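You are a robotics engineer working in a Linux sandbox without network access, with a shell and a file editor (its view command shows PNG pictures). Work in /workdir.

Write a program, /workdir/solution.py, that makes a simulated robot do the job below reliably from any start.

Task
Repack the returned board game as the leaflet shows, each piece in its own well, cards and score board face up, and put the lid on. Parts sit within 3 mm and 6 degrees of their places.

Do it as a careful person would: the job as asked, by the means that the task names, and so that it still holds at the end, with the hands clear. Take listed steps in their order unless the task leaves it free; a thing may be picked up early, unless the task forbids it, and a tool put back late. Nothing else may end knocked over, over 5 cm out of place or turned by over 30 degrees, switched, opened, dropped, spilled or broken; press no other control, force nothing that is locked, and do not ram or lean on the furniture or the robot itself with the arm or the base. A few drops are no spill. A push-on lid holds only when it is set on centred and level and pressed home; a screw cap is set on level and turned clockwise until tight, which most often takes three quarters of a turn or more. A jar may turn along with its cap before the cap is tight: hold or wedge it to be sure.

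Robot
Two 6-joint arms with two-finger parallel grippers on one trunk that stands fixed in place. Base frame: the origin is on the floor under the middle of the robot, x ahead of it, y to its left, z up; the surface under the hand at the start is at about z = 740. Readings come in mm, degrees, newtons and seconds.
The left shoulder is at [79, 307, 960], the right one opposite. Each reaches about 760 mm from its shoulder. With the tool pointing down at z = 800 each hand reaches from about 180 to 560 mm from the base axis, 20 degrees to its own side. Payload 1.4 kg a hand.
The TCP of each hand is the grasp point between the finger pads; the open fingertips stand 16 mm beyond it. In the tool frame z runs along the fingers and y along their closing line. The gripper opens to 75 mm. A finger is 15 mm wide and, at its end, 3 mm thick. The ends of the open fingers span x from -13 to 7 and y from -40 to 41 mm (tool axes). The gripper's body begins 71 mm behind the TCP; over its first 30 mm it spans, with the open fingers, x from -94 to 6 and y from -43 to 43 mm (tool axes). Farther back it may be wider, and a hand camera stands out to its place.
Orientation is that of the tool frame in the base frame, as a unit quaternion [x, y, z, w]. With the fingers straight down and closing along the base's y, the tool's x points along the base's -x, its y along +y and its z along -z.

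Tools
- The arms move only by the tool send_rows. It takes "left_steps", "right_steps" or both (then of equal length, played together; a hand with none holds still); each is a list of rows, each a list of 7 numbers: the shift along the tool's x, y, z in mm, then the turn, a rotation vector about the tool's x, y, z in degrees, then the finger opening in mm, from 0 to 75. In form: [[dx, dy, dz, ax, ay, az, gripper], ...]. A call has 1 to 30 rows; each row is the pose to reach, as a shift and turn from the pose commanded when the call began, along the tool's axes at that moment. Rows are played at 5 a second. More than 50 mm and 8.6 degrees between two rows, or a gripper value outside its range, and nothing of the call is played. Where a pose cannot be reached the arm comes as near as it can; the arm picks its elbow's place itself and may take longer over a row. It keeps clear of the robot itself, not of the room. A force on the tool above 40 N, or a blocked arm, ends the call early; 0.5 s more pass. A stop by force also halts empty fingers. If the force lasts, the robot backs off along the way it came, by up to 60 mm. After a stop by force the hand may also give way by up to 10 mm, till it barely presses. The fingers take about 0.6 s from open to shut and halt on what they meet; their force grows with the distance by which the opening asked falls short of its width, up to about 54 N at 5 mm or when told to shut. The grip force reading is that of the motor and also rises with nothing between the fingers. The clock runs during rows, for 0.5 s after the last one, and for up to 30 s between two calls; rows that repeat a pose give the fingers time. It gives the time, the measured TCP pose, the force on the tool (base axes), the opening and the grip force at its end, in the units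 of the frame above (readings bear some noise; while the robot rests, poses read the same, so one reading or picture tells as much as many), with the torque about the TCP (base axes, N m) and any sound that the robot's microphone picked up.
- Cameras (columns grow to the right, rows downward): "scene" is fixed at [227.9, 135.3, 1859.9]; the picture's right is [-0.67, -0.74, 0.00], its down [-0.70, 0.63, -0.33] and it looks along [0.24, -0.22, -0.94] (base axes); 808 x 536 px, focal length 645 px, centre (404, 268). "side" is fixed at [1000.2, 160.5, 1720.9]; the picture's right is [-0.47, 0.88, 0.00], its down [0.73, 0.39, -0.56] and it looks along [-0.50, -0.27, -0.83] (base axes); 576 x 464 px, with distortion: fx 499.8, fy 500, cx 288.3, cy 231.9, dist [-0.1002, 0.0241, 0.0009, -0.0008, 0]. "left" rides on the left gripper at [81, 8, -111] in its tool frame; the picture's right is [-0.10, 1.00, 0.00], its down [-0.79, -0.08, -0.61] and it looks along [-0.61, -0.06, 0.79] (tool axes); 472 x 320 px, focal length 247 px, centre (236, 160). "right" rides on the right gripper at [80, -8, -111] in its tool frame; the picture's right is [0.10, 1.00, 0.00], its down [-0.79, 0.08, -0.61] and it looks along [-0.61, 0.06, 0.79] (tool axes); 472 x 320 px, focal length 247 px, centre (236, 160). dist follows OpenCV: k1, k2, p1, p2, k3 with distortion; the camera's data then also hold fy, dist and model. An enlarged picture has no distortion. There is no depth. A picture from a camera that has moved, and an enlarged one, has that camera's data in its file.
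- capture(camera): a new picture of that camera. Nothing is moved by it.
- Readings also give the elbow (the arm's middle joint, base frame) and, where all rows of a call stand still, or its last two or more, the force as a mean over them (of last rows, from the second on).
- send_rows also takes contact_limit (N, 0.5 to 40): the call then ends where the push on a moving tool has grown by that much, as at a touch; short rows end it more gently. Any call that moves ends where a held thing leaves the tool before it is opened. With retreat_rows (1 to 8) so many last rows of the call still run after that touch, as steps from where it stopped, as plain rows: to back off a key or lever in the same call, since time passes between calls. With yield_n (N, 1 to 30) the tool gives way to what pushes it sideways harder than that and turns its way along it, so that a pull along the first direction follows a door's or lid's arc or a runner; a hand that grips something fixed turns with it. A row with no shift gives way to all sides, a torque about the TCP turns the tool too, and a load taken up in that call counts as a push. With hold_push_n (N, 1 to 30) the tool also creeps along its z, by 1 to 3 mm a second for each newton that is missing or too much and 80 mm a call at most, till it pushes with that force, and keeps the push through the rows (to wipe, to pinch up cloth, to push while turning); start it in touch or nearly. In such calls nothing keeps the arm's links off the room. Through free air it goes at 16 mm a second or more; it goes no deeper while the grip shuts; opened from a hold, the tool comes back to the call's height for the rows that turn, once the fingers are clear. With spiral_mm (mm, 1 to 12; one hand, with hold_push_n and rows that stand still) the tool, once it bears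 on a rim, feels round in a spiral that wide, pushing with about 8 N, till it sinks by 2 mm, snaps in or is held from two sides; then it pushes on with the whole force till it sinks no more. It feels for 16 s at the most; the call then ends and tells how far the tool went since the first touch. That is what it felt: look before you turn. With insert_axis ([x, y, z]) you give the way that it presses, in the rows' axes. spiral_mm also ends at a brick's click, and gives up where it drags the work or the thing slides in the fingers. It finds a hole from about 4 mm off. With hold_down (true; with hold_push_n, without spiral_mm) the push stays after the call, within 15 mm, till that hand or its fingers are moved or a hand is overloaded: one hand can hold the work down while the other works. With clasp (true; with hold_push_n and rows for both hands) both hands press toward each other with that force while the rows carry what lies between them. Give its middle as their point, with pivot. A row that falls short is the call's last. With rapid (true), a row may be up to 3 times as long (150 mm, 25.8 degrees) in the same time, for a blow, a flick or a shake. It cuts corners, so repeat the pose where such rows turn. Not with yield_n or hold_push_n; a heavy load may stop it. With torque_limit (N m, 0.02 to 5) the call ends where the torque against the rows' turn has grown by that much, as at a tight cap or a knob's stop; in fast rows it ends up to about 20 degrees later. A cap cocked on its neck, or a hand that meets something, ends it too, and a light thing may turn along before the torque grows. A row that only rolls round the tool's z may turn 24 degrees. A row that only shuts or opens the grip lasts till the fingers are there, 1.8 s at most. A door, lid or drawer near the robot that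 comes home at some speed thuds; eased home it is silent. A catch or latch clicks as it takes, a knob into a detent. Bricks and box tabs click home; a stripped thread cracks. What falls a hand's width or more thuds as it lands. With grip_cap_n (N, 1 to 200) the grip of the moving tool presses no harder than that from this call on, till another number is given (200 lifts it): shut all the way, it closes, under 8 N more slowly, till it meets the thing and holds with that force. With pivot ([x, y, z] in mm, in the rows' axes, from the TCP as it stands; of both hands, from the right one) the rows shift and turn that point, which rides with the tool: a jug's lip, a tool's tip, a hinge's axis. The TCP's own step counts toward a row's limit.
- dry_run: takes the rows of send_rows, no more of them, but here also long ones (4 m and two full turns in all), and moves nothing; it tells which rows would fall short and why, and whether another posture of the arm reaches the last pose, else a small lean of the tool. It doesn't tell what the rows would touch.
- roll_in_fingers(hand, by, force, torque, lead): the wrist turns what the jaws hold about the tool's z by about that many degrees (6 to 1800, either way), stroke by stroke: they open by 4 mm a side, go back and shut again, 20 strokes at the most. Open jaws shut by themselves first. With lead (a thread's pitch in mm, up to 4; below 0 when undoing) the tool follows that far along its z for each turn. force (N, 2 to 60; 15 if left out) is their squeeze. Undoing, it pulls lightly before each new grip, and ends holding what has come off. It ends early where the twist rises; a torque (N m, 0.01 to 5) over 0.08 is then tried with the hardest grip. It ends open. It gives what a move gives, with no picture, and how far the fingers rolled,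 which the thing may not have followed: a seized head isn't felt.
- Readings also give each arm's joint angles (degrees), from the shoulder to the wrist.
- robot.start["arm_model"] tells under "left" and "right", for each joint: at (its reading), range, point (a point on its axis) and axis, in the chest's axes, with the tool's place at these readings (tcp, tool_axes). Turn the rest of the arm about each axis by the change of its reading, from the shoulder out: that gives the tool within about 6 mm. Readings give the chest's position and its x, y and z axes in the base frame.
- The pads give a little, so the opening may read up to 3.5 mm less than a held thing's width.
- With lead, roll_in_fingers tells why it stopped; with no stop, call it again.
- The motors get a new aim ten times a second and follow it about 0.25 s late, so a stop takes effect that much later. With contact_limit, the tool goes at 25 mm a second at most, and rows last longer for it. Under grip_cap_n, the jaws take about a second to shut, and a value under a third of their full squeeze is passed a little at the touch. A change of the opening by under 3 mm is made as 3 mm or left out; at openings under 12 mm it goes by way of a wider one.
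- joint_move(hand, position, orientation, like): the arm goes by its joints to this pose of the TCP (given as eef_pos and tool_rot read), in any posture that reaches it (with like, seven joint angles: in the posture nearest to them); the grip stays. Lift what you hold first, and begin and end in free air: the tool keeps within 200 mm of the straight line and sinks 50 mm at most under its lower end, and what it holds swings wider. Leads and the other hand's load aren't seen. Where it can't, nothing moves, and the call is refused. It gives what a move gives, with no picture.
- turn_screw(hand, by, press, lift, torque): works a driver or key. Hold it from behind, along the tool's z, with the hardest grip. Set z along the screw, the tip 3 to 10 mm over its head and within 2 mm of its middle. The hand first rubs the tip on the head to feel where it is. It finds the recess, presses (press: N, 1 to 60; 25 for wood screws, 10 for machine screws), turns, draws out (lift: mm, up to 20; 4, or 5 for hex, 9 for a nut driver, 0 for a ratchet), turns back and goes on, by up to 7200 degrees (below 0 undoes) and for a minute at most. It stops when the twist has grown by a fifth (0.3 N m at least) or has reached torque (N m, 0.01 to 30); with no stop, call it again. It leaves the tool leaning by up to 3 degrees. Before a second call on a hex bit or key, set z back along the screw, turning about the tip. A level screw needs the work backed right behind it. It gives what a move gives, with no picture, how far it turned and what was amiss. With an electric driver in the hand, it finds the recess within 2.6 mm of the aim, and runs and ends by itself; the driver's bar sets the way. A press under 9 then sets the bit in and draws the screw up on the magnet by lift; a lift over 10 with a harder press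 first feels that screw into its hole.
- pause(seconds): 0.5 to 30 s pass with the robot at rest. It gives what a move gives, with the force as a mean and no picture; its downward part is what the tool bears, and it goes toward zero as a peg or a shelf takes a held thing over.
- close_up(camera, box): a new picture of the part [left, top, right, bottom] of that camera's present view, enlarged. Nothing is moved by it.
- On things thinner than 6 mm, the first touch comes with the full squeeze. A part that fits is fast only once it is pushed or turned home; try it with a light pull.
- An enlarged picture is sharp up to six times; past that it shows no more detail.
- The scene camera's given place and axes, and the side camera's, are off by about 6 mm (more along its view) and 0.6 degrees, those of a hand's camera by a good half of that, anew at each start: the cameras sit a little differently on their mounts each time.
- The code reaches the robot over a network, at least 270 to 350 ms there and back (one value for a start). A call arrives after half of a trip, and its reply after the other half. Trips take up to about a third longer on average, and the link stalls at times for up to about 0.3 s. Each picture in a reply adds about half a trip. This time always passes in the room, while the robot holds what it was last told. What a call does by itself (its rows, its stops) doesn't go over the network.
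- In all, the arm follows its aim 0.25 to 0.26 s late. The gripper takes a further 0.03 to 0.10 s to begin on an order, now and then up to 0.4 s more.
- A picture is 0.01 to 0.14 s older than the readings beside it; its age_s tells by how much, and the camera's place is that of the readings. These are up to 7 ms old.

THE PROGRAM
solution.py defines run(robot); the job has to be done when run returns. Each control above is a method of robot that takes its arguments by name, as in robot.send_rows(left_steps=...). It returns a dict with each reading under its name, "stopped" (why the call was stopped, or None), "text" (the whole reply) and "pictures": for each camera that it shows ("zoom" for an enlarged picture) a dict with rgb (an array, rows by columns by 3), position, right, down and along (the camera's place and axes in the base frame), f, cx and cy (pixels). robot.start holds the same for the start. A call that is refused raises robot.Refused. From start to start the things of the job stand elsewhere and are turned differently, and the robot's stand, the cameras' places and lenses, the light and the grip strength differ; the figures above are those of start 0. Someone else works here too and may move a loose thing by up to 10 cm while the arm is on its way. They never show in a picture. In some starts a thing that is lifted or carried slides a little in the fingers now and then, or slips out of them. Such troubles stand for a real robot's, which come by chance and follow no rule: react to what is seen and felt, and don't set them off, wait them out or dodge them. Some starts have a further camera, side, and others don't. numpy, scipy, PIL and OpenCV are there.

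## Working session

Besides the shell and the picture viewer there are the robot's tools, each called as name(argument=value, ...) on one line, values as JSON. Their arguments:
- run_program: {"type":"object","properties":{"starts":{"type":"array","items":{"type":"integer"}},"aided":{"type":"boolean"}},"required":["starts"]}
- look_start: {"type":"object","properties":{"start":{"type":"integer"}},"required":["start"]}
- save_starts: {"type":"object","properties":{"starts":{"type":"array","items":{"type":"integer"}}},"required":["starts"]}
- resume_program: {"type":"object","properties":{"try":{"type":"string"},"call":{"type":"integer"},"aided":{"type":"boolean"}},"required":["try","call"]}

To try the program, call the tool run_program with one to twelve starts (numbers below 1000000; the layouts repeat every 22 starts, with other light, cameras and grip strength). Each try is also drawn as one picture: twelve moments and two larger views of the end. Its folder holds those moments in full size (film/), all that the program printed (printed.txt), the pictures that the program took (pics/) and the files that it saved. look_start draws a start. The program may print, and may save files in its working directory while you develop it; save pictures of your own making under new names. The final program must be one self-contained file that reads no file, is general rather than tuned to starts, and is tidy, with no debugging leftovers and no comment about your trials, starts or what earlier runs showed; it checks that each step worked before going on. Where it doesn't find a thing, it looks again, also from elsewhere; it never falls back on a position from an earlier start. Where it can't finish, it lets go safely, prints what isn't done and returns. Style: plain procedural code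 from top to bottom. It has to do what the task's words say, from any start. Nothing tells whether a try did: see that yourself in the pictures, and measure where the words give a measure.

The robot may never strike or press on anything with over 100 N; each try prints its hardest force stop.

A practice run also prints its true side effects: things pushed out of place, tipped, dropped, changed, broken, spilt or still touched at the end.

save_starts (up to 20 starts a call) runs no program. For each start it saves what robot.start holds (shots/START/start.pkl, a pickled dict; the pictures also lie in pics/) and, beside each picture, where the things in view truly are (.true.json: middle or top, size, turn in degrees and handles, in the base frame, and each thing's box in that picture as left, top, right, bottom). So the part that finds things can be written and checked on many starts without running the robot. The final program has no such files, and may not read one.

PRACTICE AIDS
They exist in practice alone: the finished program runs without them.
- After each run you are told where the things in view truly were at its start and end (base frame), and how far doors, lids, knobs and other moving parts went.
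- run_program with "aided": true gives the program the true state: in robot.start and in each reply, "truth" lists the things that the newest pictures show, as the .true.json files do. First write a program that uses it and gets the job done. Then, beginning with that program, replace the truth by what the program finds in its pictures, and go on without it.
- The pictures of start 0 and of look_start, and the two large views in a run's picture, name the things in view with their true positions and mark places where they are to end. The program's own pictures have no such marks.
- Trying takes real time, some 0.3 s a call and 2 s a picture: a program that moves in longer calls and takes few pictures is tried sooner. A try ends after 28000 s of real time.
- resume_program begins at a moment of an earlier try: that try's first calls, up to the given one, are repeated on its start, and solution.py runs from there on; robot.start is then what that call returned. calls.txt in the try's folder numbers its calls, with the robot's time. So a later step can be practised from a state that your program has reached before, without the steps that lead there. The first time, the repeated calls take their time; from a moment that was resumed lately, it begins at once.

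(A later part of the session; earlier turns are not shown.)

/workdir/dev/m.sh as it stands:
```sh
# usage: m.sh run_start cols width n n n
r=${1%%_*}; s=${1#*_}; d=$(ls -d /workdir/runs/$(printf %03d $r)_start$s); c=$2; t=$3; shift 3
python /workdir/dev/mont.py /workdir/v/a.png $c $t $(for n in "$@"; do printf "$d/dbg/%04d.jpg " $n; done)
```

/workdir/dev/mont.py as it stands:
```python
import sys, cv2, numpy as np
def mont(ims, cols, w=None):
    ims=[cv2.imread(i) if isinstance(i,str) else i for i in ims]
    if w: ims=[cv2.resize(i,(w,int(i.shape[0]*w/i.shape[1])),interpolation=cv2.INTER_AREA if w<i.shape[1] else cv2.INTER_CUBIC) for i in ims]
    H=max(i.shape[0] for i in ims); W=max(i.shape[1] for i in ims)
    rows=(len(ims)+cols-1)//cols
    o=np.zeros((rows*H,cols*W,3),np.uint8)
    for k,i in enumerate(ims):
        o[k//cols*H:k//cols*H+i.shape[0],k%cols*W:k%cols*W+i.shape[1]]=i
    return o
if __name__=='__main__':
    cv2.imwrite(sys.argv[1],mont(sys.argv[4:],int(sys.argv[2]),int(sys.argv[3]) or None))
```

```bash
cd /workdir; sed -n 37,147p runs/092_start204/log.txt | cut -c1-200; cat src/p6_search.py
```

```text
search scene purple card pack [670. 204. 749.] -> purple card pack [('purple card pack', [0.49])]
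  settle purple card pack 0.49 True 0.53 143 [670.   224.44 749.  ]
search scene purple card pack [ 772. -306.  749.] -> purple card pack [('purple card pack', [0.24])]
  creep [-0.05  0.15 -0.09] [ 0.43  0.42 -0.27]
  fit 13 left box f247 n616 share 0.27 step [-17.15  28.75  -3.95] [1.79 0.59 0.66] chi 2.8 REJECT
  creep [0.11 0.14 0.14] [ 0.58  0.44 -0.32]
  fit 14 left box f247 n604 share 0.92 step [-13.27   8.8  -13.02] [1.23 4.14 0.61] chi 1.4 
  creep [-0.1   0.13 -0.4 ] [ 0.66  0.58 -0.24]
  fit 15 left box f247 n633 share 0.93 step [ 5.67  2.6  -0.17] [0.02 0.01 0.43] chi 2.3 
  creep [-0.04  0.07 -0.03] [ 0.65  0.58 -0.27]
  fit 16 left box f247 n616 share 0.96 step [ 1.1  -0.99  0.23] [-0.23  0.03 -0.05] chi 1.1 
  creep [-0.03 -0.14  0.49] [0.75 0.66 0.03]
  fit 17 left box f247 n544 share 0.88 step [-0.05  0.26  0.2 ] [-0.17  0.1   0.07] chi 0.7 
  creep [ 0.07  0.23 -0.04] [ 0.71  0.71 -0.03]
  fit 18 left box f247 n575 share 0.90 step [-2.54  0.88  0.21] [-0.1   0.15 -0.12] chi 1.2 
  creep [ 0.08  0.06 -0.05] [ 0.38 -0.06  0.07]
  fit 19 right box f247 n598 share 0.93 step [-6.04 -8.64 -7.05] [-3.47 -1.58  3.48] chi 2.3 
  creep [-0.09 -0.36  0.08] [ 0.54 -0.2  -0.36]
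  fit 20 right box f247 n483 share 0.74 step [-7.49 -7.02 -0.52] [-1.   -0.09  0.11] chi 2.0 
  creep [0.16 0.08 0.25] [ 0.64 -0.02 -0.45]
  fit 21 right box f247 n558 share 0.92 step [-4.38  5.72  1.5 ] [0.95 0.04 0.42] chi 2.6 
  creep [ 0.    0.24 -0.1 ] [ 0.67  0.15 -0.79]
  fit 22 right box f247 n637 share 0.78 step [-0.58  2.4  -0.1 ] [0.18 0.06 0.05] chi 0.9 
  creep [-0.14  0.13 -0.11] [ 0.64  0.16 -0.76]
  fit 23 right box f247 n608 share 0.94 step [-2.96  0.63 -0.55] [-0.02  0.15  0.11] chi 1.8 
  creep [ 0.06 -0.08 -0.  ] [ 0.64  0.12 -0.7 ]
  fit 24 right box f247 n596 share 0.95 step [0.01 1.5  0.27] [-0.41  0.25 -0.08] chi 1.9 
  fit 25 left box f247 n601 share 0.92 step [-1.21 -0.8  -0.49] [ 0.05  0.03 -0.12] chi 0.1 
  fit 26 left box f247 n628 share 0.93 step [3.   1.65 0.35] [-0.02 -0.02  0.27] chi 1.3 
  fit 27 left box f247 n616 share 0.96 step [ 0.54 -1.05  0.53] [-0.12 -0.03 -0.05] chi 0.5 
  fit 28 left box f247 n543 share 0.88 step [-1.12 -0.07 -0.15] [ 0.02 -0.01  0.02] chi 0.5 
  fit 29 left box f247 n573 share 0.90 step [-2.35  0.07  0.14] [-0.05  0.12 -0.15] chi 0.9 
  fit 30 right box f247 n603 share 0.94 step [0.01 0.07 0.12] [ 0.14 -0.31 -0.16] chi 0.2 
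  fit 31 right box f247 n484 share 0.74 step [ 0.54  1.38 -1.33] [0.03 0.4  0.11] chi 0.6 
  fit 32 right box f247 n568 share 0.93 step [-1.55  0.53 -0.28] [0.21 0.13 0.2 ] chi 0.7 
  fit 33 right box f247 n637 share 0.78 step [ 1.5  -0.43  1.01] [-0.06 -0.24  0.01] chi 0.6 
  fit 34 right box f247 n600 share 0.94 step [-1.29  0.37 -0.28] [-0.01  0.05  0.09] chi 0.9 
  fit 35 right box f247 n595 share 0.95 step [0.25 0.54 0.31] [-0.3   0.19 -0.06] chi 1.2 
  creep [-0.05  0.    0.11] [0.7  0.7  0.01]
  fit 36 left None f609 n104 share 0.98 step [ 1.81 -0.52  4.  ] [ 0.04 -0.17 -0.12] chi 1.9 
  creep [-0.11  0.03 -0.1 ] [0.68 0.71 0.05]
  fit 37 left None f755 n100 share 0.95 step [-0.08 -0.01 -0.1 ] [ 0.03 -0.11 -0.02] chi 1.0 
  creep [-0.06  0.16 -0.18] [ 0.63  0.14 -0.71]
  fit 38 right None f567 n104 share 0.89 step [0.51 0.05 1.4 ] [0.   0.   0.12] chi 1.6 
  creep [ 0.03  0.12 -0.08] [ 0.63  0.15 -0.71]
  fit 39 right None f718 n100 share 0.90 step [-0.02 -0.05  0.06] [-0.01 -0.06  0.11] chi 1.0 
  fit 40 scene box f2658 n677 share 0.96 step [-0.44  0.53  0.66] [0.08 0.05 0.12] chi 0.4 
search scene purple card pack [670. 222. 749.] -> purple card pack [('purple card pack', [0.48])]
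  settle purple card pack 0.48 True 0.53 142 [667.73 222.   749.  ]
search scene purple card pack [ 766. -294.  749.] -> purple card pack [('purple card pack', [0.25])]
  creep [-0.17 -0.08  0.05] [ 0.66  0.68 -0.01]
NEAR purple card pack 0.5 0.62 [647.25 246.86 766.91] [0.15 0.27 0.95] t=127/118
  fit 41 left purple card pack f614 n107 share 0.62 step [-2.88 -1.3  -2.12] [14.64  9.94 -7.78] chi 1.6 
  creep [-0.25 -0.03 -0.09] [ 0.62  0.61 -0.11]
  fit 42 left purple card pack f1020 n98 share 0.19 step [1.85 1.03 2.37] [ 0.16 -0.28 -0.04] chi 1.4 REJECT
  fit 43 left purple card pack f1020 n94 share 0.36 step [ 2.43 -1.72  2.49] [4.13 0.34 4.81] chi 1.9 REJECT
  again purple card pack [0.77] [0.62, 0.35]
  fit 44 left purple card pack f1020 n99 share 0.62 step [-11.1  -24.91   9.42] [5.53 1.73 6.26] chi 2.2 
NEAR purple card pack [633.47 220.82 774.4 ] [ 0.37 -0.06  0.93] t=134/121
left off [ 0.84 -0.38 -0.06 -2.41  1.11 -1.08] base [-3.75  0.79  2.97 -0.24 -0.43 -0.21] mount [  80.26    4.97 -113.7 ] given [  80.12    7.67 -111.38] [ 0.62  0.61 -0.11]
right off [-1.14  0.66  0.15  2.38 -2.33  2.04] base [ 8.71 -2.41  0.02  0.28 -1.3  -0.29] mount [  75.06   -7.73 -107.55] given [  80.18   -8.15 -110.7 ] [ 0.63  0.15 -0.71]
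    box (array([ 368.81, -289.23,  740.01]), np.float64(-82.3), np.float64(1.0)) 
    lid (array([ 708.98, -507.89,  756.02]), np.float64(59.9), np.float64(1.0)) 
    orange card pack (array([539.7 , -47.01, 749.  ]), np.float64(18.9), np.float64(1.0)) 
    purple card pack (array([633.47, 220.82, 774.4 ]), np.float64(167.8), np.float64(0.93)) 
    tub (array([653.02, -89.51, 752.99]), np.float64(-0.0), np.float64(1.0)) 
    timer (array([280.33,  95.32, 774.99]), np.float64(-0.0), np.float64(1.0)) 
    first die (array([416.23, 154.9 , 749.  ]), np.float64(72.5), np.float64(1.0)) 
    second die (array([453.28,  55.75, 749.  ]), np.float64(66.7), np.float64(1.0)) 
    green pawn (array([ 360.35, -112.8 ,  756.  ]), np.float64(-0.0), np.float64(1.0)) 
    red pawn (array([523.6 , 120.01, 756.  ]), np.float64(-0.0), np.float64(1.0)) 
    blue pawn (array([504.06,  56.16, 756.  ]), np.float64(-0.0), np.float64(1.0)) 
    yellow pawn (array([697.02, 309.89, 756.  ]), np.float64(-0.0), np.float64(1.0)) 
    score board (array([ 466.76, -491.97,  745.99]), np.float64(174.5), np.float64(1.0)) 
leaflet (array([ 881., -100.,  890.]), np.float64(-0.0), array([150., 223., 150.]))
== state 71
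BOX 4.9 [310. -40.] ['green pawn'] t=134/151
STAGE green pawn 1.8 right [ 530. -400.  756.] t=134/154
  there purple card pack 0.46
  fit 45 scene purple card pack f4381 n252 share 0.01 step [ 0.84 -1.16 -0.37] [-0.1  -0.03 -0.08] chi 0.5 REJECT
TROUBLE the purple card pack is not where it was t=154/159
search scene purple card pack [670. 222. 749.] -> purple card pack [('purple card pack', [0.48])]
  settle purple card pack 0.48 True 0.54 144 [667.73 222.   749.  ]
search scene purple card pack [ 766. -294.  749.] -> purple card pack [('purple card pack', [0.25])]
  creep [ 0.05 -0.04 -0.16] [ 0.63  0.61 -0.1 ]
NEAR purple card pack 0.5 0.62 [647.66 245.62 764.58] [0.15 0.27 0.95] t=169/170
  fit 46 left purple card pack f617 n106 share 0.62 step [-5.8   1.89  2.04] [14.75 10.41 -7.77] chi 1.7 
  creep [ 0.04  0.32 -0.3 ] [ 0.62  0.67 -0.06]
  fit 47 left purple card pack f1030 n98 share 0.18 step [ 2.03 -0.56  2.21] [ 0.08 -0.37 -0.09] chi 1.3 REJECT
  fit 48 left purple card pack f1030 n95 share 0.34 step [ 1.99 -3.22  2.81] [3.88 0.38 4.38] chi 1.9 REJECT
  again purple card pack [0.79] [0.67, 0.33]
  fit 49 left purple card pack f1030 n75 share 0.67 step [-18.49 -28.17  14.79] [6.58 2.69 7.1 ] chi 2.5 
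NEAR purple card pack [623.71 219.11 781.39] [ 0.39 -0.07  0.92] t=176/171
left off [ 0.86 -0.35 -0.06 -2.42  1.11 -1.07] base [-3.48  0.82  2.94 -0.26 -0.45 -0.21] mount [  80.25    4.97 -113.7 ] given [  80.13    7.67 -111.27] [ 0.62  0.67 -0.06]
right off [-1.15  0.66  0.15  2.38 -2.33  2.04] base [ 8.81 -2.47  0.02  0.28 -1.3  -0.29] mount [  75.06   -7.73 -107.55] given [  80.18   -8.15 -110.7 ] [ 0.63  0.15 -0.71]
    box (array([ 368.92, -289.34,  740.01]), np.float64(-82.3), np.float64(1.0)) 
    lid (array([ 708.98, -507.89,  756.02]), np.float64(59.9), np.float64(1.0)) 
    orange card pack (array([539.7 , -47.01, 749.  ]), np.float64(18.9), np.float64(1.0)) 
    purple card pack (array([623.71, 219.11, 781.39]), np.float64(168.8), np.float64(0.92)) 
    tub (array([653.02, -89.51, 752.99]), np.float64(-0.0), np.float64(1.0)) 
    timer (array([280.33,  95.32, 774.99]), np.float64(-0.0), np.float64(1.0)) 
    first die (array([416.23, 154.9 , 749.  ]), np.float64(72.5), np.float64(1.0)) 
    second die (array([453.28,  55.75, 749.  ]), np.float64(66.7), np.float64(1.0)) 
    green pawn (array([ 360.35, -112.8 ,  756.  ]), np.float64(-0.0), np.float64(1.0)) 
    red pawn (array([523.6 , 120.01, 756.  ]), np.float64(-0.0), np.float64(1.0)) 
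    blue pawn (array([504.06,  56.16, 756.  ]), np.float64(-0.0), np.float64(1.0)) 
    yellow pawn (array([697.02, 309.89, 756.  ]), np.float64(-0.0), np.float64(1.0)) 
    score board (array([ 466.76, -491.97,  745.99]), np.float64(174.5), np.float64(1.0)) 
leaflet (array([ 881., -100.,  890.]), np.float64(-0.0), array([150., 223., 150.]))
== state 88
BOX 4.9 [310. -40.] ['green pawn'] t=176/184
# ---------------------------------------------------------------- finding the things

WORK_MIDDLE, WORK_HALF = np.array([520.0, 0]), np.array([335.0, 640])
TILTS = [turn(Z, way) @ turn(Y, tilt * DEG) @ turn(Z, -way)
         for tilt, count in ((0, 1), (18, 6), (36, 9)) for way in around(count)]
LOOKOUTS = (("left", 560, 280), ("left", 330, 330), ("right", 600, -330), ("right", 330, -300),
            ("left", 420, 20), ("right", 640, -20), ("left", 700, 420))


def lying_ways(thing, rest, place, fineness, coarsest=15 * DEG):
    """Poses of a thing at rest at a place, turned every way that makes a difference."""
    upright = abs(rest[2, 2]) > 0.99
    if upright and thing.round:
        return on_table(*place[:2]) @ rest[None]
    span = 2 * np.pi / (len(thing.turns) if upright else len(thing.turns) // len(EVERY_WAY))
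    step = min(fineness / thing.size.max(), coarsest)
    return on_table(*place[:2]) @ turn(Z, around(int(span / step), span)) @ rest


def is_taken(w, place):
    """Whether a thing that has been found already stands at a place."""
    return any(gaps(np.r_[place[:2], pose[2, 3]], (pose, half)) < 4
               for pose, half in solids_of(w, [thing for thing in w.things if not thing.holder]))


def best_match(w, view, thing, rest, near, reach):
    """The score and the pose of a thing at rest within reach of a pose."""
    if thing.size.max() > 100:
        poses = shift(*near[:3, 3]) @ turn(Z, np.arange(-8, 9, 2) * DEG) @ shift(*-near[:3, 3]) @ near
    else:
        poses = lying_ways(thing, rest, near[:3, 3], 6)
    return match(w, view, thing, poses, reach)[0]


def tipping(thing, pose, other):
    """The least angle by which a thing has to be tipped from one pose to lie as in another."""
    return np.arccos(np.clip(((pose @ thing.turns)[:, 2, :3] @ other[2, :3]).max(), -1, 1))


def rest_of(thing, pose):
    """The way of lying on the table that is most like a pose."""
    return min(thing.rests, key=lambda rest: tipping(thing, pose, rest))


def is_on_mat(thing, pose):
    rest = rest_of(thing, pose)
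    return pose[2, 3] < TABLE + rest[2, 3] + 4 and tipping(thing, pose, rest) < 8 * DEG


def is_in_box(w, pose):
    return w.box.found and gaps(pose[:3, 3], (pose_of(w, w.box), w.box.size / 2 + (0, 0, 50))) < 0


def best_start(w, view, thing, starts, doubt, reach):
    """Takes a thing to be at that one of several poses from which most of its edges fit, and gives that fit's share."""
    results = []
    for start in starts:
        suppose(w, thing, start, doubt, thing.holder)
        share = fit(w, view, thing, reach=reach, need=np.inf, surprise=3)
        results.append((thing.support * share ** 0.3, share, start))
    _, share, start = max(results, key=lambda result: result[0])
    suppose(w, thing, start, doubt, thing.holder)
    return share


def settle_on(w, view, thing, matches):
    """Takes a thing to lie at that one of some matched poses where its edges fit best, unless that is doubtful.

    The worse its colours match, the better its edges have to fit.
    """
    score = max(score for score, _ in matches)
    starts = [pose for other, pose in matches if other > score - 0.15]
    best_start(w, view, thing, starts[0] @ turn(Z, around(2)) if thing is w.box else starts, flat_spread(6, 3), 5)
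    pose, large = pose_of(w, thing), thing.size.max() > 100
    suppose(w, thing, pose, flat_spread(20, 10))
    alone = not large and not is_explained(w, view, thing, pose)
    # The edge of the mat, with the floor beyond it, may pass for one side of a large thing, but not for all of them.
    reach, need, points = (4, 0.5, 90) if large else (2.5, 0.5, 0) if score > 0.56 and alone else (2.5, 0.75, 55)
    dbg("  settle", thing.name, round(score, 2), alone, round(float(fit(w, view, thing, reach=reach, need=np.inf)), 2), thing.support, pose[:3, 3])  #DBG
    if fit(w, view, thing, reach=reach, need=np.inf) >= need and thing.support > points:
        fit(w, view, thing, reach=reach)
    else:
        suppose(w, thing, pose, flat_spread(5, 4))
        thing.found = score > 0.75 and alone


def search(w, view, wanted):
    """Looks for things all over a picture, and takes a closer look at each likely place."""
    hints = [(score, thing, rest, pose) for thing in wanted for rest in thing.rests
             for poses in [lying_ways(thing, rest, WORK_MIDDLE, 20)]
             for score, pose in match(w, view, thing, poses, WORK_HALF, from_above=True) if score > 0.25]
    hints.sort(key=lambda hint: -hint[0] - hint[1].size.max() / 500)
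    tried = []
    for _, thing, _, pose in hints:
        place = pose[:3, 3]
        if thing.found or is_taken(w, place) or any(thing is other and norm(place - at) < 12 for other, at in tried):
            continue
        large = thing.size.max() > 100
        rivals = {other.name: (other, near) for _, other, _, near in hints[::-1]
                  if not other.found and norm(near[:2, 3] - place[:2]) < 12 and (other.size.max() > 100) == large}
        tried += [(other, place) for other, _ in rivals.values()]
        close = take_close_view(w, view.camera, carry(pose, block(*thing.size)), 34)
        results = [(other, [best_match(w, close, other, rest, near, 24) for rest in other.rests])
                   for other, near in reversed(rivals.values())]
        winner, matches = max(results, key=lambda result: max(score for score, _ in result[1]))
        dbg("search", view.camera, thing.name, place, "->", winner.name, [(o.name, [round(s, 2) for s, _ in m]) for o, m in results])  #DBG
        matches = [(score, pose) for score, pose in matches if score > 0.4 and not is_taken(w, pose[:3, 3])]
        if matches:
            settle_on(w, close, winner, matches)


def table_colours(w, points):
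    """The colours that the last overview shows at points of the table, and whether it shows them."""
    pixels = project(w.overview, carry(inv(w.value["scene"]), np.c_[points, np.full(len(points), TABLE)]))
    return sample(w.overview, pixels[None])[0], in_sight(w.overview, pixels, [], 1)


def find_leaflet(w):
    """Marks off the leaflet's stand: the large pale patch at the far side of the table."""
    grid = np.stack(np.meshgrid(np.arange(620, 900, 5.0), np.arange(-560, 560, 5.0), indexing="ij"), -1)
    rgb, seen = table_colours(w, grid.reshape(-1, 2))
    paper = (likeness(w.overview, rgb, "grey") > 0.5) & seen
    for pose, half in solids_of(w, w.things):
        paper &= gaps(np.c_[grid.reshape(-1, 2), np.full(len(rgb), pose[2, 3])], (pose, half)) > 8
    paper = cv2.morphologyEx(paper.reshape(grid.shape[:2]).astype(np.uint8), cv2.MORPH_OPEN, np.ones((2, 2), np.uint8))
    count, labels, stats, _ = cv2.connectedComponentsWithStats(paper)
    w.leaflet = shift(870, 0, TABLE + 150), np.array([150.0, 400, 150])
    if count > 1 and stats[1:, cv2.CC_STAT_AREA].max() > 300:
        sheet = labels == 1 + stats[1:, cv2.CC_STAT_AREA].argmax()
        front = grid[sheet.argmax(0), np.arange(sheet.shape[1])][sheet.any(0)]
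        slants = np.tan(np.arange(-25, 26) * DEG)
        slant = slants[np.argmin([np.mean(x - x.min()) for x in front[:, 0] - slants[:, None] * front[:, 1]])]
        axes = turn(Z, -np.arctan(slant))
        local = front @ axes[:2, :2]
        edge = np.percentile(local[:, 0], 20)
        low, high = local[local[:, 0] < edge + 40, 1].min(), local[local[:, 0] < edge + 40, 1].max()
        w.leaflet = axes @ shift(edge + 146, (low + high) / 2, TABLE + 150), np.array([150, (high - low) / 2 + 8, 150])


def still_there(w, thing):
    """Whether a thing lies where it did; a closer look decides where the overview shows the colour of the mat."""
    pose, view = pose_of(w, thing), w.overview
    outline = project(view, carry(inv(w.value["scene"]) @ pose, thing.parts[0][0]))
    outline = outline[hull(outline)[0]]
    inside = np.vstack([outline.mean(0) + share * (outline - outline.mean(0)) for share in (0.3, 0.55, 0.8)])
    clear = in_sight(view, inside, hand_outlines(w, view), 4)
    mat = (likeness(view, sample(view, inside[None]), "mat") * clear).mean()
    dbg("  there", thing.name, round(float(mat), 2)) if mat > (0.25 if thing.size.max() > 100 else 0.45) else None  #DBG
    if mat < (0.25 if thing.size.max() > 100 else 0.45):
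        return True
    return fit(w, view_of(w, "scene", thing, 20), thing, reach=5, need=0.5) >= 0.5


def look_out_for(w, things):
    """Looks over the table with the hands' cameras until some things are found; after a failure, from new places."""
    failures = sum(thing.failures for thing in w.things)
    asides = np.random.default_rng(failures).uniform(-70, 70, (len(LOOKOUTS), 2)) * bool(failures)
    for (hand, *place), aside in zip(LOOKOUTS, asides):
        missing = [thing for thing in things if not thing.found]
        if missing:
            park(w, other_hand(hand))
            if go_and_see(w, hand, np.r_[place + aside, TABLE], (400, 460)):
                search(w, take_view(w, hand), missing)


def survey(w):
    """Parks the arms, checks that the loose things are where they were, and looks for those that are not."""
    for hand in HANDS:
        park(w, hand)
    w.overview = take_view(w, "scene")
    loose = [thing for thing in w.things if not thing.packed and not thing.holder]
    for thing in loose:
        thing.found = thing.found and still_there(w, thing)
        if thing.die and not thing.found:
            thing.lines = []
    if w.pieces[-1].packed and not w.lid.found and is_in_box(w, pose_of(w, w.lid)):
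        w.lid.found = follow(w, view_of(w, "scene", w.lid, 40), w.lid)
    search(w, w.overview, [thing for thing in loose if not thing.found and not thing.doubted])
    if w.leaflet is None:
        find_leaflet(w)
    look_out_for(w, [w.box])
    if not w.box.found:
        raise Trouble("not found: box")
    follow_box(w)
    if not w.calibrated:
        calibrate(w)
        # With the scene camera's place known better, all that it shows is weighed once more.
        w.leaflet = None
        return survey(w)
    for piece in w.pieces:
        piece.doubted = False
        if not piece.found and pose_of(w, piece)[2, 3] > 0:
            search_near(w, piece, pose_of(w, piece)[:2, 3])
    look_out_for(w, loose)
    for piece, base in product(w.pieces, (w.box, w.lid, w.pieces[-1])):
        if base.found and not base.packed and not piece.found:
            search_near(w, piece, pose_of(w, base)[:2, 3])


def other_hand(hand):
    return "left" if hand == "right" else "right"


def follow_box(w):
    """Keeps the packed pieces with the box, whose looks they change."""
    w.box.marks = box_marks([piece for piece in w.pieces if piece.packed])
    for piece in w.pieces:
        if piece.packed:
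            suppose(w, piece, nearest_turn(piece, pose_of(w, w.box) @ piece.seat, pose_of(w, piece)), spread(1, 2))


def perches(piece, seat):
    """Poses in the box in which one side of a long piece rests on the rim of its well."""
    low, high = extent(piece, seat)
    poses = []
    for quarter, length in enumerate(np.tile((high - low)[:2], 2)):
        if length > 40:
            foot = shift(*seat[:2, 3], low[2]) @ turn(Z, quarter * 90 * DEG) @ shift(-length / 2)
            poses.append(foot @ shift(2.5) @ turn(Y, -np.arcsin((piece.rim - low[2]) / length)) @ inv(foot) @ seat)
    return poses


def is_seated(w, camera, piece):
    """Looks whether a piece lies in its well; one that is seen to rest on the rim counts as found there.

    A die on its edge has much the same outline as one that lies flat, so its pips must show too.
    """
    seat = nearest_turn(piece, piece.seat, inv(pose_of(w, w.box)) @ pose_of(w, piece))
    view = take_close_view(w, camera, carry(pose_of(w, w.box) @ seat, block(*piece.size)), 14)
    fit(w, view, w.box, need=0.5, surprise=5)

    def share_at(pose, need=np.inf):
        suppose(w, piece, pose_of(w, w.box) @ pose, spread((1, 1, 0.7), (1, 1, 2)))
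        return fit(w, view, piece, reach=3, need=need)

    # From above the two look much alike, so what was seen before has the benefit of the doubt.
    favour = -0.1 if piece.perched else 0.2
    start = max([seat] + perches(piece, seat), key=lambda pose: share_at(pose) + favour * (pose is seat))
    share, piece.perched = share_at(start, 0.6), start is not seat
    piece.packed = share >= 0.6 and is_in_well(w, piece) and (not piece.die or read_pips(w, view, piece))
    piece.found = piece.packed or (piece.perched and share >= 0.6)
    dbg("SEAT", piece.name, piece.packed, round(share, 2), (inv(pose_of(w, w.box)) @ pose_of(w, piece) - seat)[:3, 3], "PERCH" * piece.perched)  #DBG
    return piece.packed


def is_in_well(w, piece):
    pose = inv(pose_of(w, w.box)) @ pose_of(w, piece)
    level = tipping(piece, pose, piece.seat) < min(5 * DEG, 5.6 / piece.size.max())
    return level and (np.abs(pose - piece.seat)[:3, 3] < (3, 3, 2)).all()


def look_from_new_side(w, point, sides):
    """Takes a hand's camera to see a point from another side than those in the list, and gives that hand."""
    options = []
    for hand in HANDS:
        tools, costs = viewpoints(w, hand, point, (200, 250, 330))
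        eyes = (tools @ w.value[hand])[:, :3, 3]
        costs = costs + norm(eyes - point, axis=1) / 100 + w.arms[hand].parked + 3 * bool(held_by(w, hand))
        costs += sum(4 * ramp(norm(eyes - side, axis=1), 140, 40) for side in sides)
        options += [(cost, hand, tool, eye) for cost, tool, eye in zip(costs, tools, eyes)]
    if not options:
        return None
    _, hand, tool, eye = cheapest(*options)
    sides.append(eye)
    take_over(w, hand)
    travel(w, hand, tool, 3)
    return hand


def is_explained(w, view, piece, pose):
    """Whether another piece shows a piece's colour where a part of that would be in a picture."""
    to_camera, own = inv(camera_belief(w, view.camera)[0]), piece.parts[0][1].replace("mint", "green")
    pixels = project(view, carry(to_camera @ pose, [points.mean(0) for points, colour in piece.parts if colour]))
    return any(outside(pixels, project(view, carry(to_camera @ pose_of(w, other), points))).min() < 4
               for other in w.pieces if other.found and other is not piece
               for points, colour in other.parts + other.marks if colour and colour.replace("mint", "green") == own)


def lies_free(w, piece):
    """Whether a piece's middle is clear of other things, as that of a picture printed on them is not."""
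    middle = pose_of(w, piece)[:3, 3]
    return all(gaps(middle, solid) > piece.size.min() / 5 for solid in obstacles(w, [piece, w.box]))


def search_near(w, piece, place):
    """Looks from close by for a piece that may lie anyhow about a place: in the box, or on another thing."""
    point, sides = np.r_[place, TABLE + INSERT_TOP], []
    by_box = norm(place - pose_of(w, w.box)[:2, 3]) < 150
    for _ in range(3):
        hand = look_from_new_side(w, point, sides)
        if not hand:
            return
        if by_box:
            see(w, hand, w.box)
            if is_seated(w, hand, piece) or piece.found:
                return
        view = take_view(w, hand)
        hints = [hint for rest in piece.rests for hint in
                 match(w, view, piece, raised(lying_ways(piece, rest, place, 8), INSERT_TOP), 120, ground="any")]
        hints = [hint for hint in hints if hint[0] > 0.3 and not is_explained(w, view, piece, hint[1])]
        if not hints:
            continue
        _, pose = max(hints, key=lambda hint: hint[0])
        view = take_close_view(w, hand, carry(pose, block(*piece.size)), 18)
        level = np.concatenate([lying_ways(piece, rest, (0, 0), 8, 22 * DEG) for rest in piece.rests])
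        level[:, :3, 3] = 0
        starts = [match(w, view, piece, shift(*pose[:3, 3]) @ tilt @ level, 14, True, ground="any")[0][1]
                  for tilt in TILTS]
        share = best_start(w, view, piece, starts, spread(14, 12), 3.5)
        dbg("NEAR", piece.name, round(_, 2), round(share, 2), pose_of(w, piece)[:3, 3], pose_of(w, piece)[:3, 2])  #DBG
        if share >= 0.55:
            fit(w, view, piece, reach=3.5)
            hand = look_from_new_side(w, pose_of(w, piece)[:3, 3], sides)
            if hand and by_box:
                see(w, hand, w.box)
            if hand and follow(w, view_of(w, hand, piece, 18), piece) and lies_free(w, piece):
                dbg("NEAR", piece.name, pose_of(w, piece)[:3, 3], pose_of(w, piece)[:3, 2])  #DBG
                if not is_in_well(w, piece) or is_seated(w, hand, piece) or piece.found:
                    return
        piece.found = False


# ---------------------------------------------------------------- measuring the robot's own errors

def calibrate(w):
    """Looks at the box from several postures of each arm, and at the fingertips."""
    views = []
    for hand in HANDS:
        middle = pose_of(w, w.box)[:3, 3] + (0, 0, 30)
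        tools, cost = viewpoints(w, hand, middle, (270, 330, 400), (-18, 0, 18), 48)
        if not len(tools):
            continue
        take_over(w, hand)
        joints = true_joints(w, hand, tools) * (2, 1, 1, 1, 1.5, 0.6)
        chosen = [int(np.argmin(cost))]
        while len(chosen) < 6:
            chosen.append(int(np.argmax(norm(joints[:, None] - joints[chosen], axis=2).min(1) - 0.4 * cost)))
        for k in chosen[:1] + sorted(chosen[1:], key=lambda k: joints[k, 5]):
            try:
                travel(w, hand, tools[k], 3)
            except Trouble:
                continue
            view = take_view(w, hand)
            score, start = best_match(w, view, w.box, np.eye(4), pose_of(w, w.box), 45)
            if score > 0.2 and fit(w, view, w.box, start, 7, 0.6) >= 0.6:
                views.append((view, w.arms[hand].lead))
        park(w, hand)
    if len(views) < 4:
        w.box.found = False
        raise Trouble("the hands do not see the box where it was")
    # The first fits began far from the truth, so the same pictures are weighed once more.
    known = {thing.name: pose_of(w, thing) for thing in w.things if thing.found}
    w.cov = w.first_cov.copy()
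    for thing in w.things:
        if thing.found:
            suppose(w, thing, known[thing.name], flat_spread(10, 3))
    for view, lead in views:
        note_joints(w, view.camera, view.joints)
        w.arms[view.camera].lead = lead
        fit(w, view, w.box, reach=5, need=0.6)
    for hand in HANDS:
        note_joints(w, hand, w.arms[hand].parking)
        measure_fingers(w, hand)
    view = view_of(w, "scene", w.box, 35)
    fit(w, view, w.box, best_match(w, view, w.box, np.eye(4), pose_of(w, w.box), 45)[1], 6, 0.6)
    w.calibrated = True


def measure_fingers(w, hand):
    """Finds where the camera sits on the hand, from the fingertips in its pictures."""
    for y in (300, 200, 400):
        travel(w, hand, on_table(330, y * HANDS[hand]) @ shift(z=170) @ DOWN)
        shares = []
        for opening in (70, 30):
            set_fingers(w, hand, opening, 3)
            pieces = hand_pieces(w.arms[hand].width + 0.2)
            tips = new_thing(None, (40, 40, 40), list(zip(pieces, ("dark", "dark", None, None))), holder=hand)
            view = take_close_view(w, hand, carry(tool_pose(w, hand), np.vstack(pieces[:2])), 8)
            shares.append(fit(w, view, tips, reach=9, need=0.7))
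        if min(shares) >= 0.7:
            break
    park(w, hand)
```

```bash
cd /workdir; ls runs/092_start204 runs/092_start204/pics | head -50; cat runs/092_start204/printed.txt | head -30; cat src/pz_run.py
```

```text
runs/092_start204:
calls.txt
dbg
film
film.png
joints.txt
log.txt
pics
printed.txt
solution.py
state

runs/092_start204/pics:
000_left.json
000_left.png
000_right.json
000_right.png
000_scene.json
000_scene.png
000_side.json
000_side.png
003_scene.json
003_scene.png
004_zoom.json
004_zoom.png
006_zoom.json
006_zoom.png
007_zoom.json
007_zoom.png
008_zoom.json
008_zoom.png
009_zoom.json
009_zoom.png
010_zoom.json
010_zoom.png
011_zoom.json
011_zoom.png
013_zoom.json
013_zoom.png
014_zoom.json
014_zoom.png
015_zoom.json
015_zoom.png
016_zoom.json
016_zoom.png
017_zoom.json
017_zoom.png
018_zoom.json
018_zoom.png
020_zoom.json
Trouble: the purple card pack is not where it was.
Trouble: the purple card pack is not where it was.
Trouble: the purple card pack is not where it was.
Trouble: the purple card pack is not where it was.
Trouble: the orange card pack is not held so that it can go into its well.
The game is packed and its lid is on.


# ---------------------------------------------------------------- the job

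def free_hands(w):
    """Opens the hands, unless they still hold a piece."""
    if w.clasped:
        unclasp_lid(w)
        w.lid.found = False
    for hand, arm in w.arms.items():
        if abs(arm.width - arm.opening) > 3:
            set_fingers(w, hand, arm.opening, 2)
        piece = held_by(w, hand)
        if piece and arm.width < piece.width / 2:
            suppose(w, piece, pose_of(w, piece), spread(5, 5))
            piece.found = False
        if arm.opening == 0 and not held_by(w, hand):
            set_fingers(w, hand, arm.width + 10, 2)


def next_thing(w):
    """The thing whose turn it is."""
    if w.box.found and not box_is_placed(w):
        return w.box
    return next(thing for thing in w.pieces + [w.lid] if not thing.packed)


def next_step(w):
    """Does the first thing that is still to do."""
    for piece in w.pieces:
        if piece.holder:
            return lay_down(w, piece)
    missing = [thing.name for thing in w.things if not thing.found]
    if missing:
        raise Trouble("not found: " + ", ".join(missing))
    thing = next_thing(w)
    thing.tries += 1
    if thing is w.box:
        return place_box(w)
    if thing is w.lid:
        return close_box(w)
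    if thing is w.pieces[-1] and not is_in_box(w, pose_of(w, thing)):
        inspect(w, w.pieces[:-1])
    pack(w, thing)


def finish(w):
    """Puts down what is still held and takes the hands away."""
    for hand in HANDS:
        for _ in range(3):
            with suppress(Trouble):
                free_hands(w)
                if held_by(w, hand):
                    lay_down(w, held_by(w, hand))
                park(w, hand)
                break


def run(robot):
    robot = _Count(robot)  #DBG
    w = new_world(robot)
    look_round = True
    look_round = dbg_load(w)  #DBG
    while not w.lid.packed and all(thing.failures < 7 and thing.tries < 14 for thing in w.things):
        try:
            if look_round:
                free_hands(w)
                survey(w)
                dbg_state(w)  #DBG
            look_round = False
            dbg_save(w)  #DBG
            next_step(w)
        except Trouble as trouble:
            print("Trouble: %s." % trouble)
            dbg("TROUBLE", trouble)  #DBG
            next_thing(w).failures += 1
            next_thing(w).failures += 2 * ("not found" in str(trouble))  #DBG
            look_round = True
    finish(w)
    left = [thing.name for thing in w.pieces + [w.lid] if not thing.packed]
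    print("Not done: %s." % ", ".join(left) if left else "The game is packed and its lid is on.")
```

```bash
cd /workdir; ls runs/092_start204/pics | sed -n 38,70p | tr '\n' ' '; python dev/mont.py v/a.png 2 800 runs/092_start204/pics/003_scene.png runs/092_start204/pics/020_zoom.png; sh dev/m.sh 92_204 4 400 41 42 43 44 45 46 49; cp v/a.png v/b.png;  python dev/mont.py v/a.png 2 800 runs/092_start204/pics/003_scene.png runs/092_start204/pics/020_zoom.png
```

```text
020_zoom.png 024_left.json 024_left.png 027_left.json 027_left.png 029_left.json 029_left.png 032_left.json 032_left.png 034_left.json 034_left.png 037_left.json 037_left.png 044_right.json 044_right.png 047_right.json 047_right.png 049_right.json 049_right.png 052_right.json 052_right.png 054_right.json 054_right.png 057_right.json 057_right.png 064_zoom.json 064_zoom.png 066_zoom.json 066_zoom.png 073_zoom.json 073_zoom.png 075_zoom.json 075_zoom.png 
```

View /workdir/v/a.png

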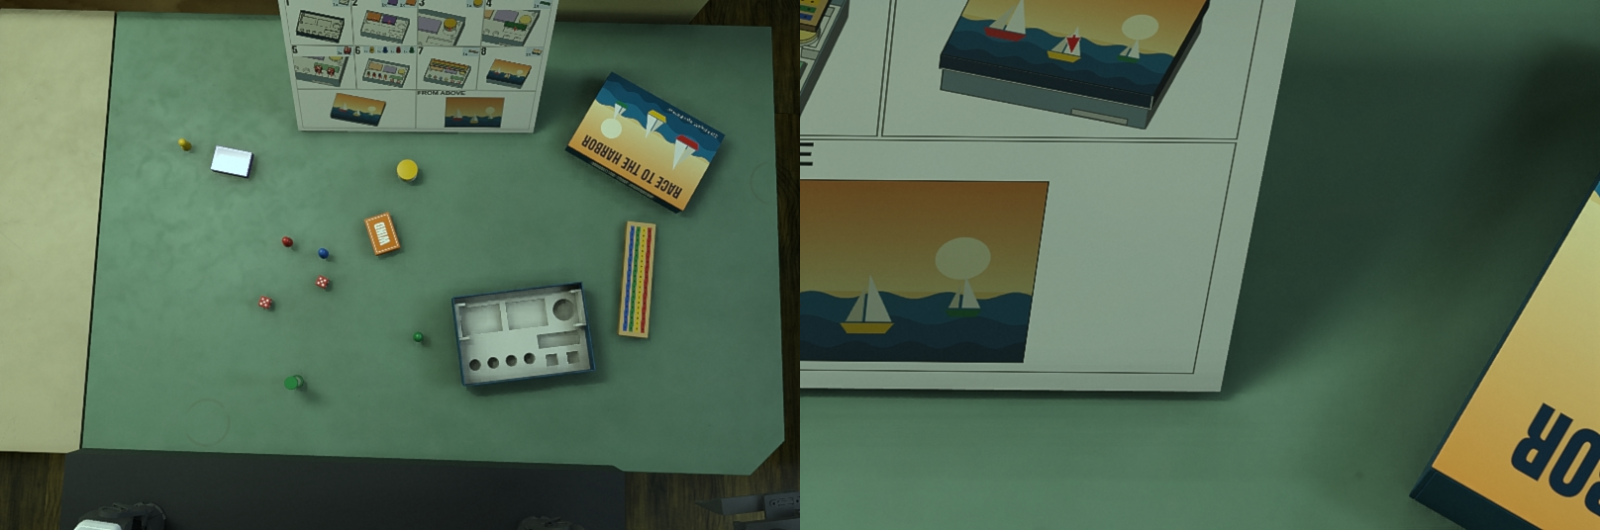

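View /workdir/v/b.png

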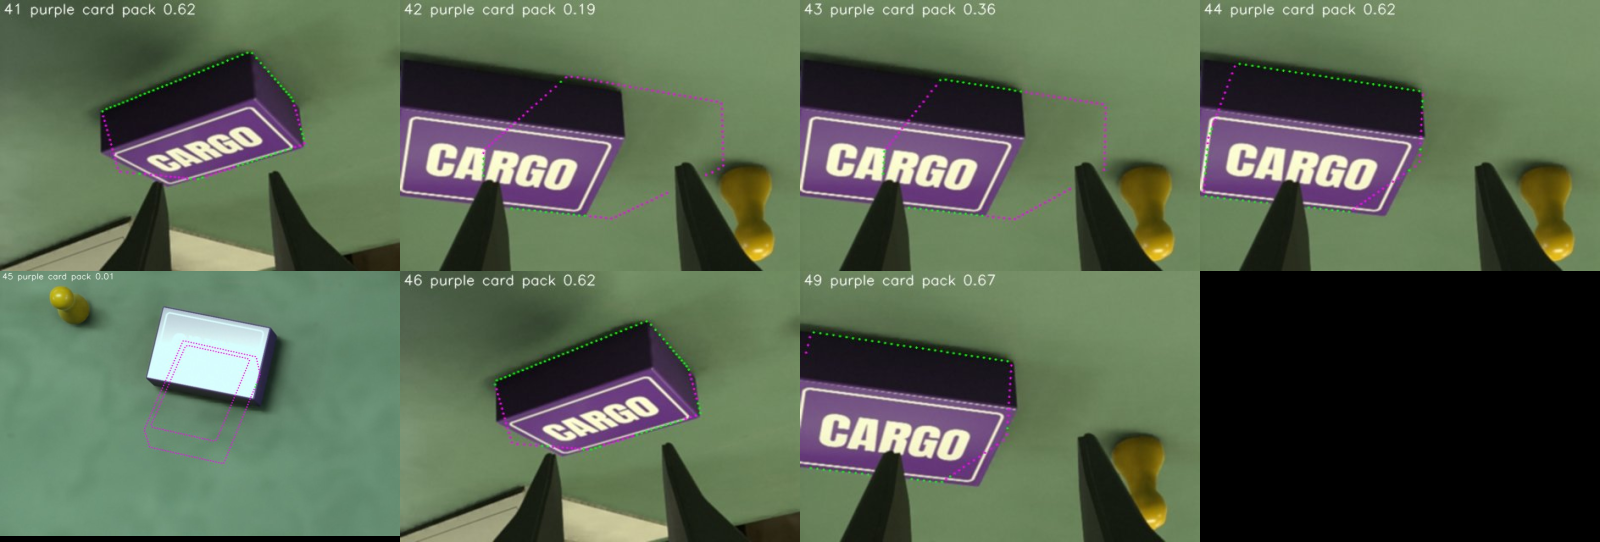

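```bash
cd /workdir; for s in 201 211; do echo "=== $s"; grep -n "TROUBLE" runs/092_start$s/log.txt; done; n=$(grep -n "TROUBLE" runs/092_start201/log.txt | head -1 | cut -d: -f1); sed -n "$((n-22)),$((n+110))p" runs/092_start201/log.txt | grep -v "creep\|^    \|^left off\|^right off\|^leaflet" | cut -c1-170
```

```text
=== 201
254:TROUBLE the tub is not seen in the fingers t=368/242
295:TROUBLE the tub is not seen in the fingers t=407/261
334:TROUBLE the tub is not where it was t=438/278
366:TROUBLE the tub is not where it was t=468/297
=== 211
208:TROUBLE the tub cannot be gripped as planned t=290/207
682:TROUBLE the orange card pack is no longer in its well t=920/504
  fit 94 left purple card pack f552 n213 share 0.98 step [ 0.54 -0.49  0.74] [0.2  0.07 0.24] chi 1.1 
SEAT purple card pack True 0.98 [0.49 0.54 0.7 ]  t=346/229
== state 189
PACK tub 3.0 left 20.0 t=346/230
  again tub [0.93, 0.75] [0.64, 0.64, 0.64]
  fit 95 left tub f661 n183 share 0.64 step [-0.93 -0.77 -0.46] [0.06 0.1  0.01] chi 0.6 
  fit 96 left tub f854 n165 share 0.52 step [-0.69  0.75  0.28] [0.08 0.17 0.05] chi 1.5 REJECT
  fit 97 left tub f854 n165 share 0.52 step [-0.85  0.77  0.41] [0.11 0.18 0.02] chi 1.2 REJECT
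  again tub [0.59, 0.4] [0.52, 0.52, 0.52]
  fit 98 left tub f854 n165 share 0.52 step [-0.88  0.77  0.42] [0.12 0.22 0.02] chi 1.3 
  fit 99 left tub f809 n163 share 0.48 step [-0.51  0.97  0.46] [0.09 0.2  0.05] chi 1.7 REJECT
  fit 100 left tub f809 n163 share 0.49 step [-0.67  0.99  0.58] [0.1  0.21 0.01] chi 1.3 REJECT
  again tub [0.45, 0.31] [0.5, 0.5, 0.5]
  fit 101 left tub f809 n163 share 0.50 step [-0.68  0.99  0.58] [0.1  0.24 0.01] chi 1.4 
  grip error [ 1.02  0.05  0.46 -0.46  0.87 -0.59]
  width 34.4 36
  fit 102 left tub f667 n128 share 0.35 step [ 3.05 -0.22 -1.31] [ -0.41 -11.25   0.06] chi 1.3 REJECT
  slide? 0.34 0.35 44 45 [ 0.  0. -0.  0. 12.  0.] 1.2
  fit 103 left tub f667 n128 share 0.34 step [ 0.52 -0.18 -0.5 ] [-0.37  0.6   0.01] chi 0.9 REJECT
TROUBLE the tub is not seen in the fingers t=368/242
== state 207
  touch 9.736344029845895 7.7579553245481065 [-1.7 -0.3 11.3]
  fit 104 left tub f592 n173 share 0.61 step [ 0.53  0.51 -0.3 ] [ 0.    0.16 -0.05] chi 0.8 
== state 214
PACK tub 2.6 left 20.0 t=389/252
  again tub [0.92, 0.72] [0.63, 0.63, 0.63]
  fit 105 left tub f674 n179 share 0.63 step [-0.34 -0.15 -0.3 ] [0.01 0.11 0.  ] chi 0.5 
  fit 106 left tub f849 n166 share 0.54 step [-0.45 -0.15  0.12] [0.03 0.17 0.02] chi 1.0 REJECT
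  fit 107 left tub f849 n166 share 0.54 step [-0.51 -0.15  0.17] [0.05 0.2  0.02] chi 1.0 REJECT
  again tub [0.71, 0.5] [0.54, 0.54, 0.54]
  fit 108 left tub f849 n166 share 0.54 step [-0.54 -0.14  0.19] [0.05 0.24 0.02] chi 1.1 
  fit 109 left tub f808 n162 share 0.41 step [-0.52  0.09  0.17] [0.01 0.19 0.02] chi 1.1 REJECT
  fit 110 left tub f808 n162 share 0.41 step [-0.63  0.1   0.25] [0.02 0.21 0.02] chi 1.0 REJECT
  again tub [0.51, 0.34] [0.41, 0.41, 0.41]
  fit 111 left tub f808 n162 share 0.41 step [-0.65  0.1   0.26] [0.01 0.24 0.02] chi 1.1 
  grip error [-0.44  0.23 -0.88  0.61 -0.71  0.1 ]
  width 34.4 36
  fit 112 left tub f667 n127 share 0.28 step [ 0.1  -0.34  4.61] [-0.09  2.07  0.03] chi 1.8 REJECT
  slide? 0.28 0.28 34 36 [-0.  0.  8.  0.  0. -0.] 2.5
  fit 113 left tub f667 n121 share 0.28 step [ 0.22  0.02 -0.01] [-0.02  0.41  0.  ] chi 0.3 REJECT
TROUBLE the tub is not seen in the fingers t=407/261
== state 231
  touch 8.812789845532052 7.3466124606420635 [-2.2 -0.6 12.1]
  play left t=422 err [0.75 0.3  5.09] F [-4.5, -1.0, 16.6] 
  touch 3.5 0.5042845617008425 [-4.5 -1.  16.6]
  fit 114 left tub f591 n172 share 0.62 step [ 0.19  0.29 -0.35] [-0.01  0.13 -0.03] chi 0.7 
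== state 239
PACK tub 3.2 left 20.0 t=428/272
STAGE tub 3.0 left [450.   0. 753.] t=428/273
  again tub [0.93, 0.72] [0.63, 0.63, 0.63]
  fit 115 left tub f678 n179 share 0.63 step [-0.61 -0.34 -0.29] [-0.02  0.12 -0.01] chi 0.5 
  fit 116 left tub f855 n166 share 0.50 step [-0.27 -0.35  0.06] [ 0.01  0.15 -0.  ] chi 0.9 REJECT
  fit 117 left tub f855 n166 share 0.49 step [-0.28 -0.35  0.05] [0.01 0.18 0.01] chi 0.9 REJECT
  again tub [0.7, 0.49] [0.49, 0.5, 0.49]
  fit 118 left tub f855 n166 share 0.50 step [-0.31 -0.35  0.07] [0.02 0.21 0.01] chi 0.9 
  fit 119 left tub f810 n162 share 0.39 step [-0.44  0.17  0.15] [0.02 0.18 0.03] chi 1.0 REJECT
  fit 120 left tub f810 n162 share 0.39 step [-0.5   0.18  0.2 ] [0.02 0.2  0.02] chi 0.9 REJECT
  again tub [0.51, 0.34] [0.38, 0.39, 0.38]
  fit 121 left tub f810 n162 share 0.39 step [-0.52  0.18  0.21] [0.01 0.23 0.02] chi 1.0 REJECT
TROUBLE the tub is not where it was t=438/278
NEAR tub 0.82 0.65 [412.18 403.97 778.04] [-0.45 -0.38 -0.81] t=452/288
  fit 122 left tub f689 n136 share 0.65 step [ -6.65  -5.86 -22.72] [ 15.98 -21.4    1.1 ] chi 2.8 
  fit 123 left tub f811 n172 share 0.10 step [-0.45  1.73 -0.44] [0.13 0.01 0.08] chi 1.4 REJECT
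  fit 124 left tub f811 n172 share 0.22 step [ 1.77  1.33 -1.68] [ 5.7  -6.15  0.18] chi 2.3 REJECT
  again tub [0.96] [0.4, 0.23]
  fit 125 left tub f811 n168 share 0.40 step [ 2.61  1.06 15.86] [ 6.63 -6.42  0.13] chi 2.9 
NEAR tub [408.07 399.18 771.05] [ 0.01 -0.01 -1.  ] t=459/290
== state 257
PACK tub inf None None t=459/290
STAGE tub 14.4 left [410. 400. 758.] t=459/293
  again tub [0.92] [0.36, 0.36]
```

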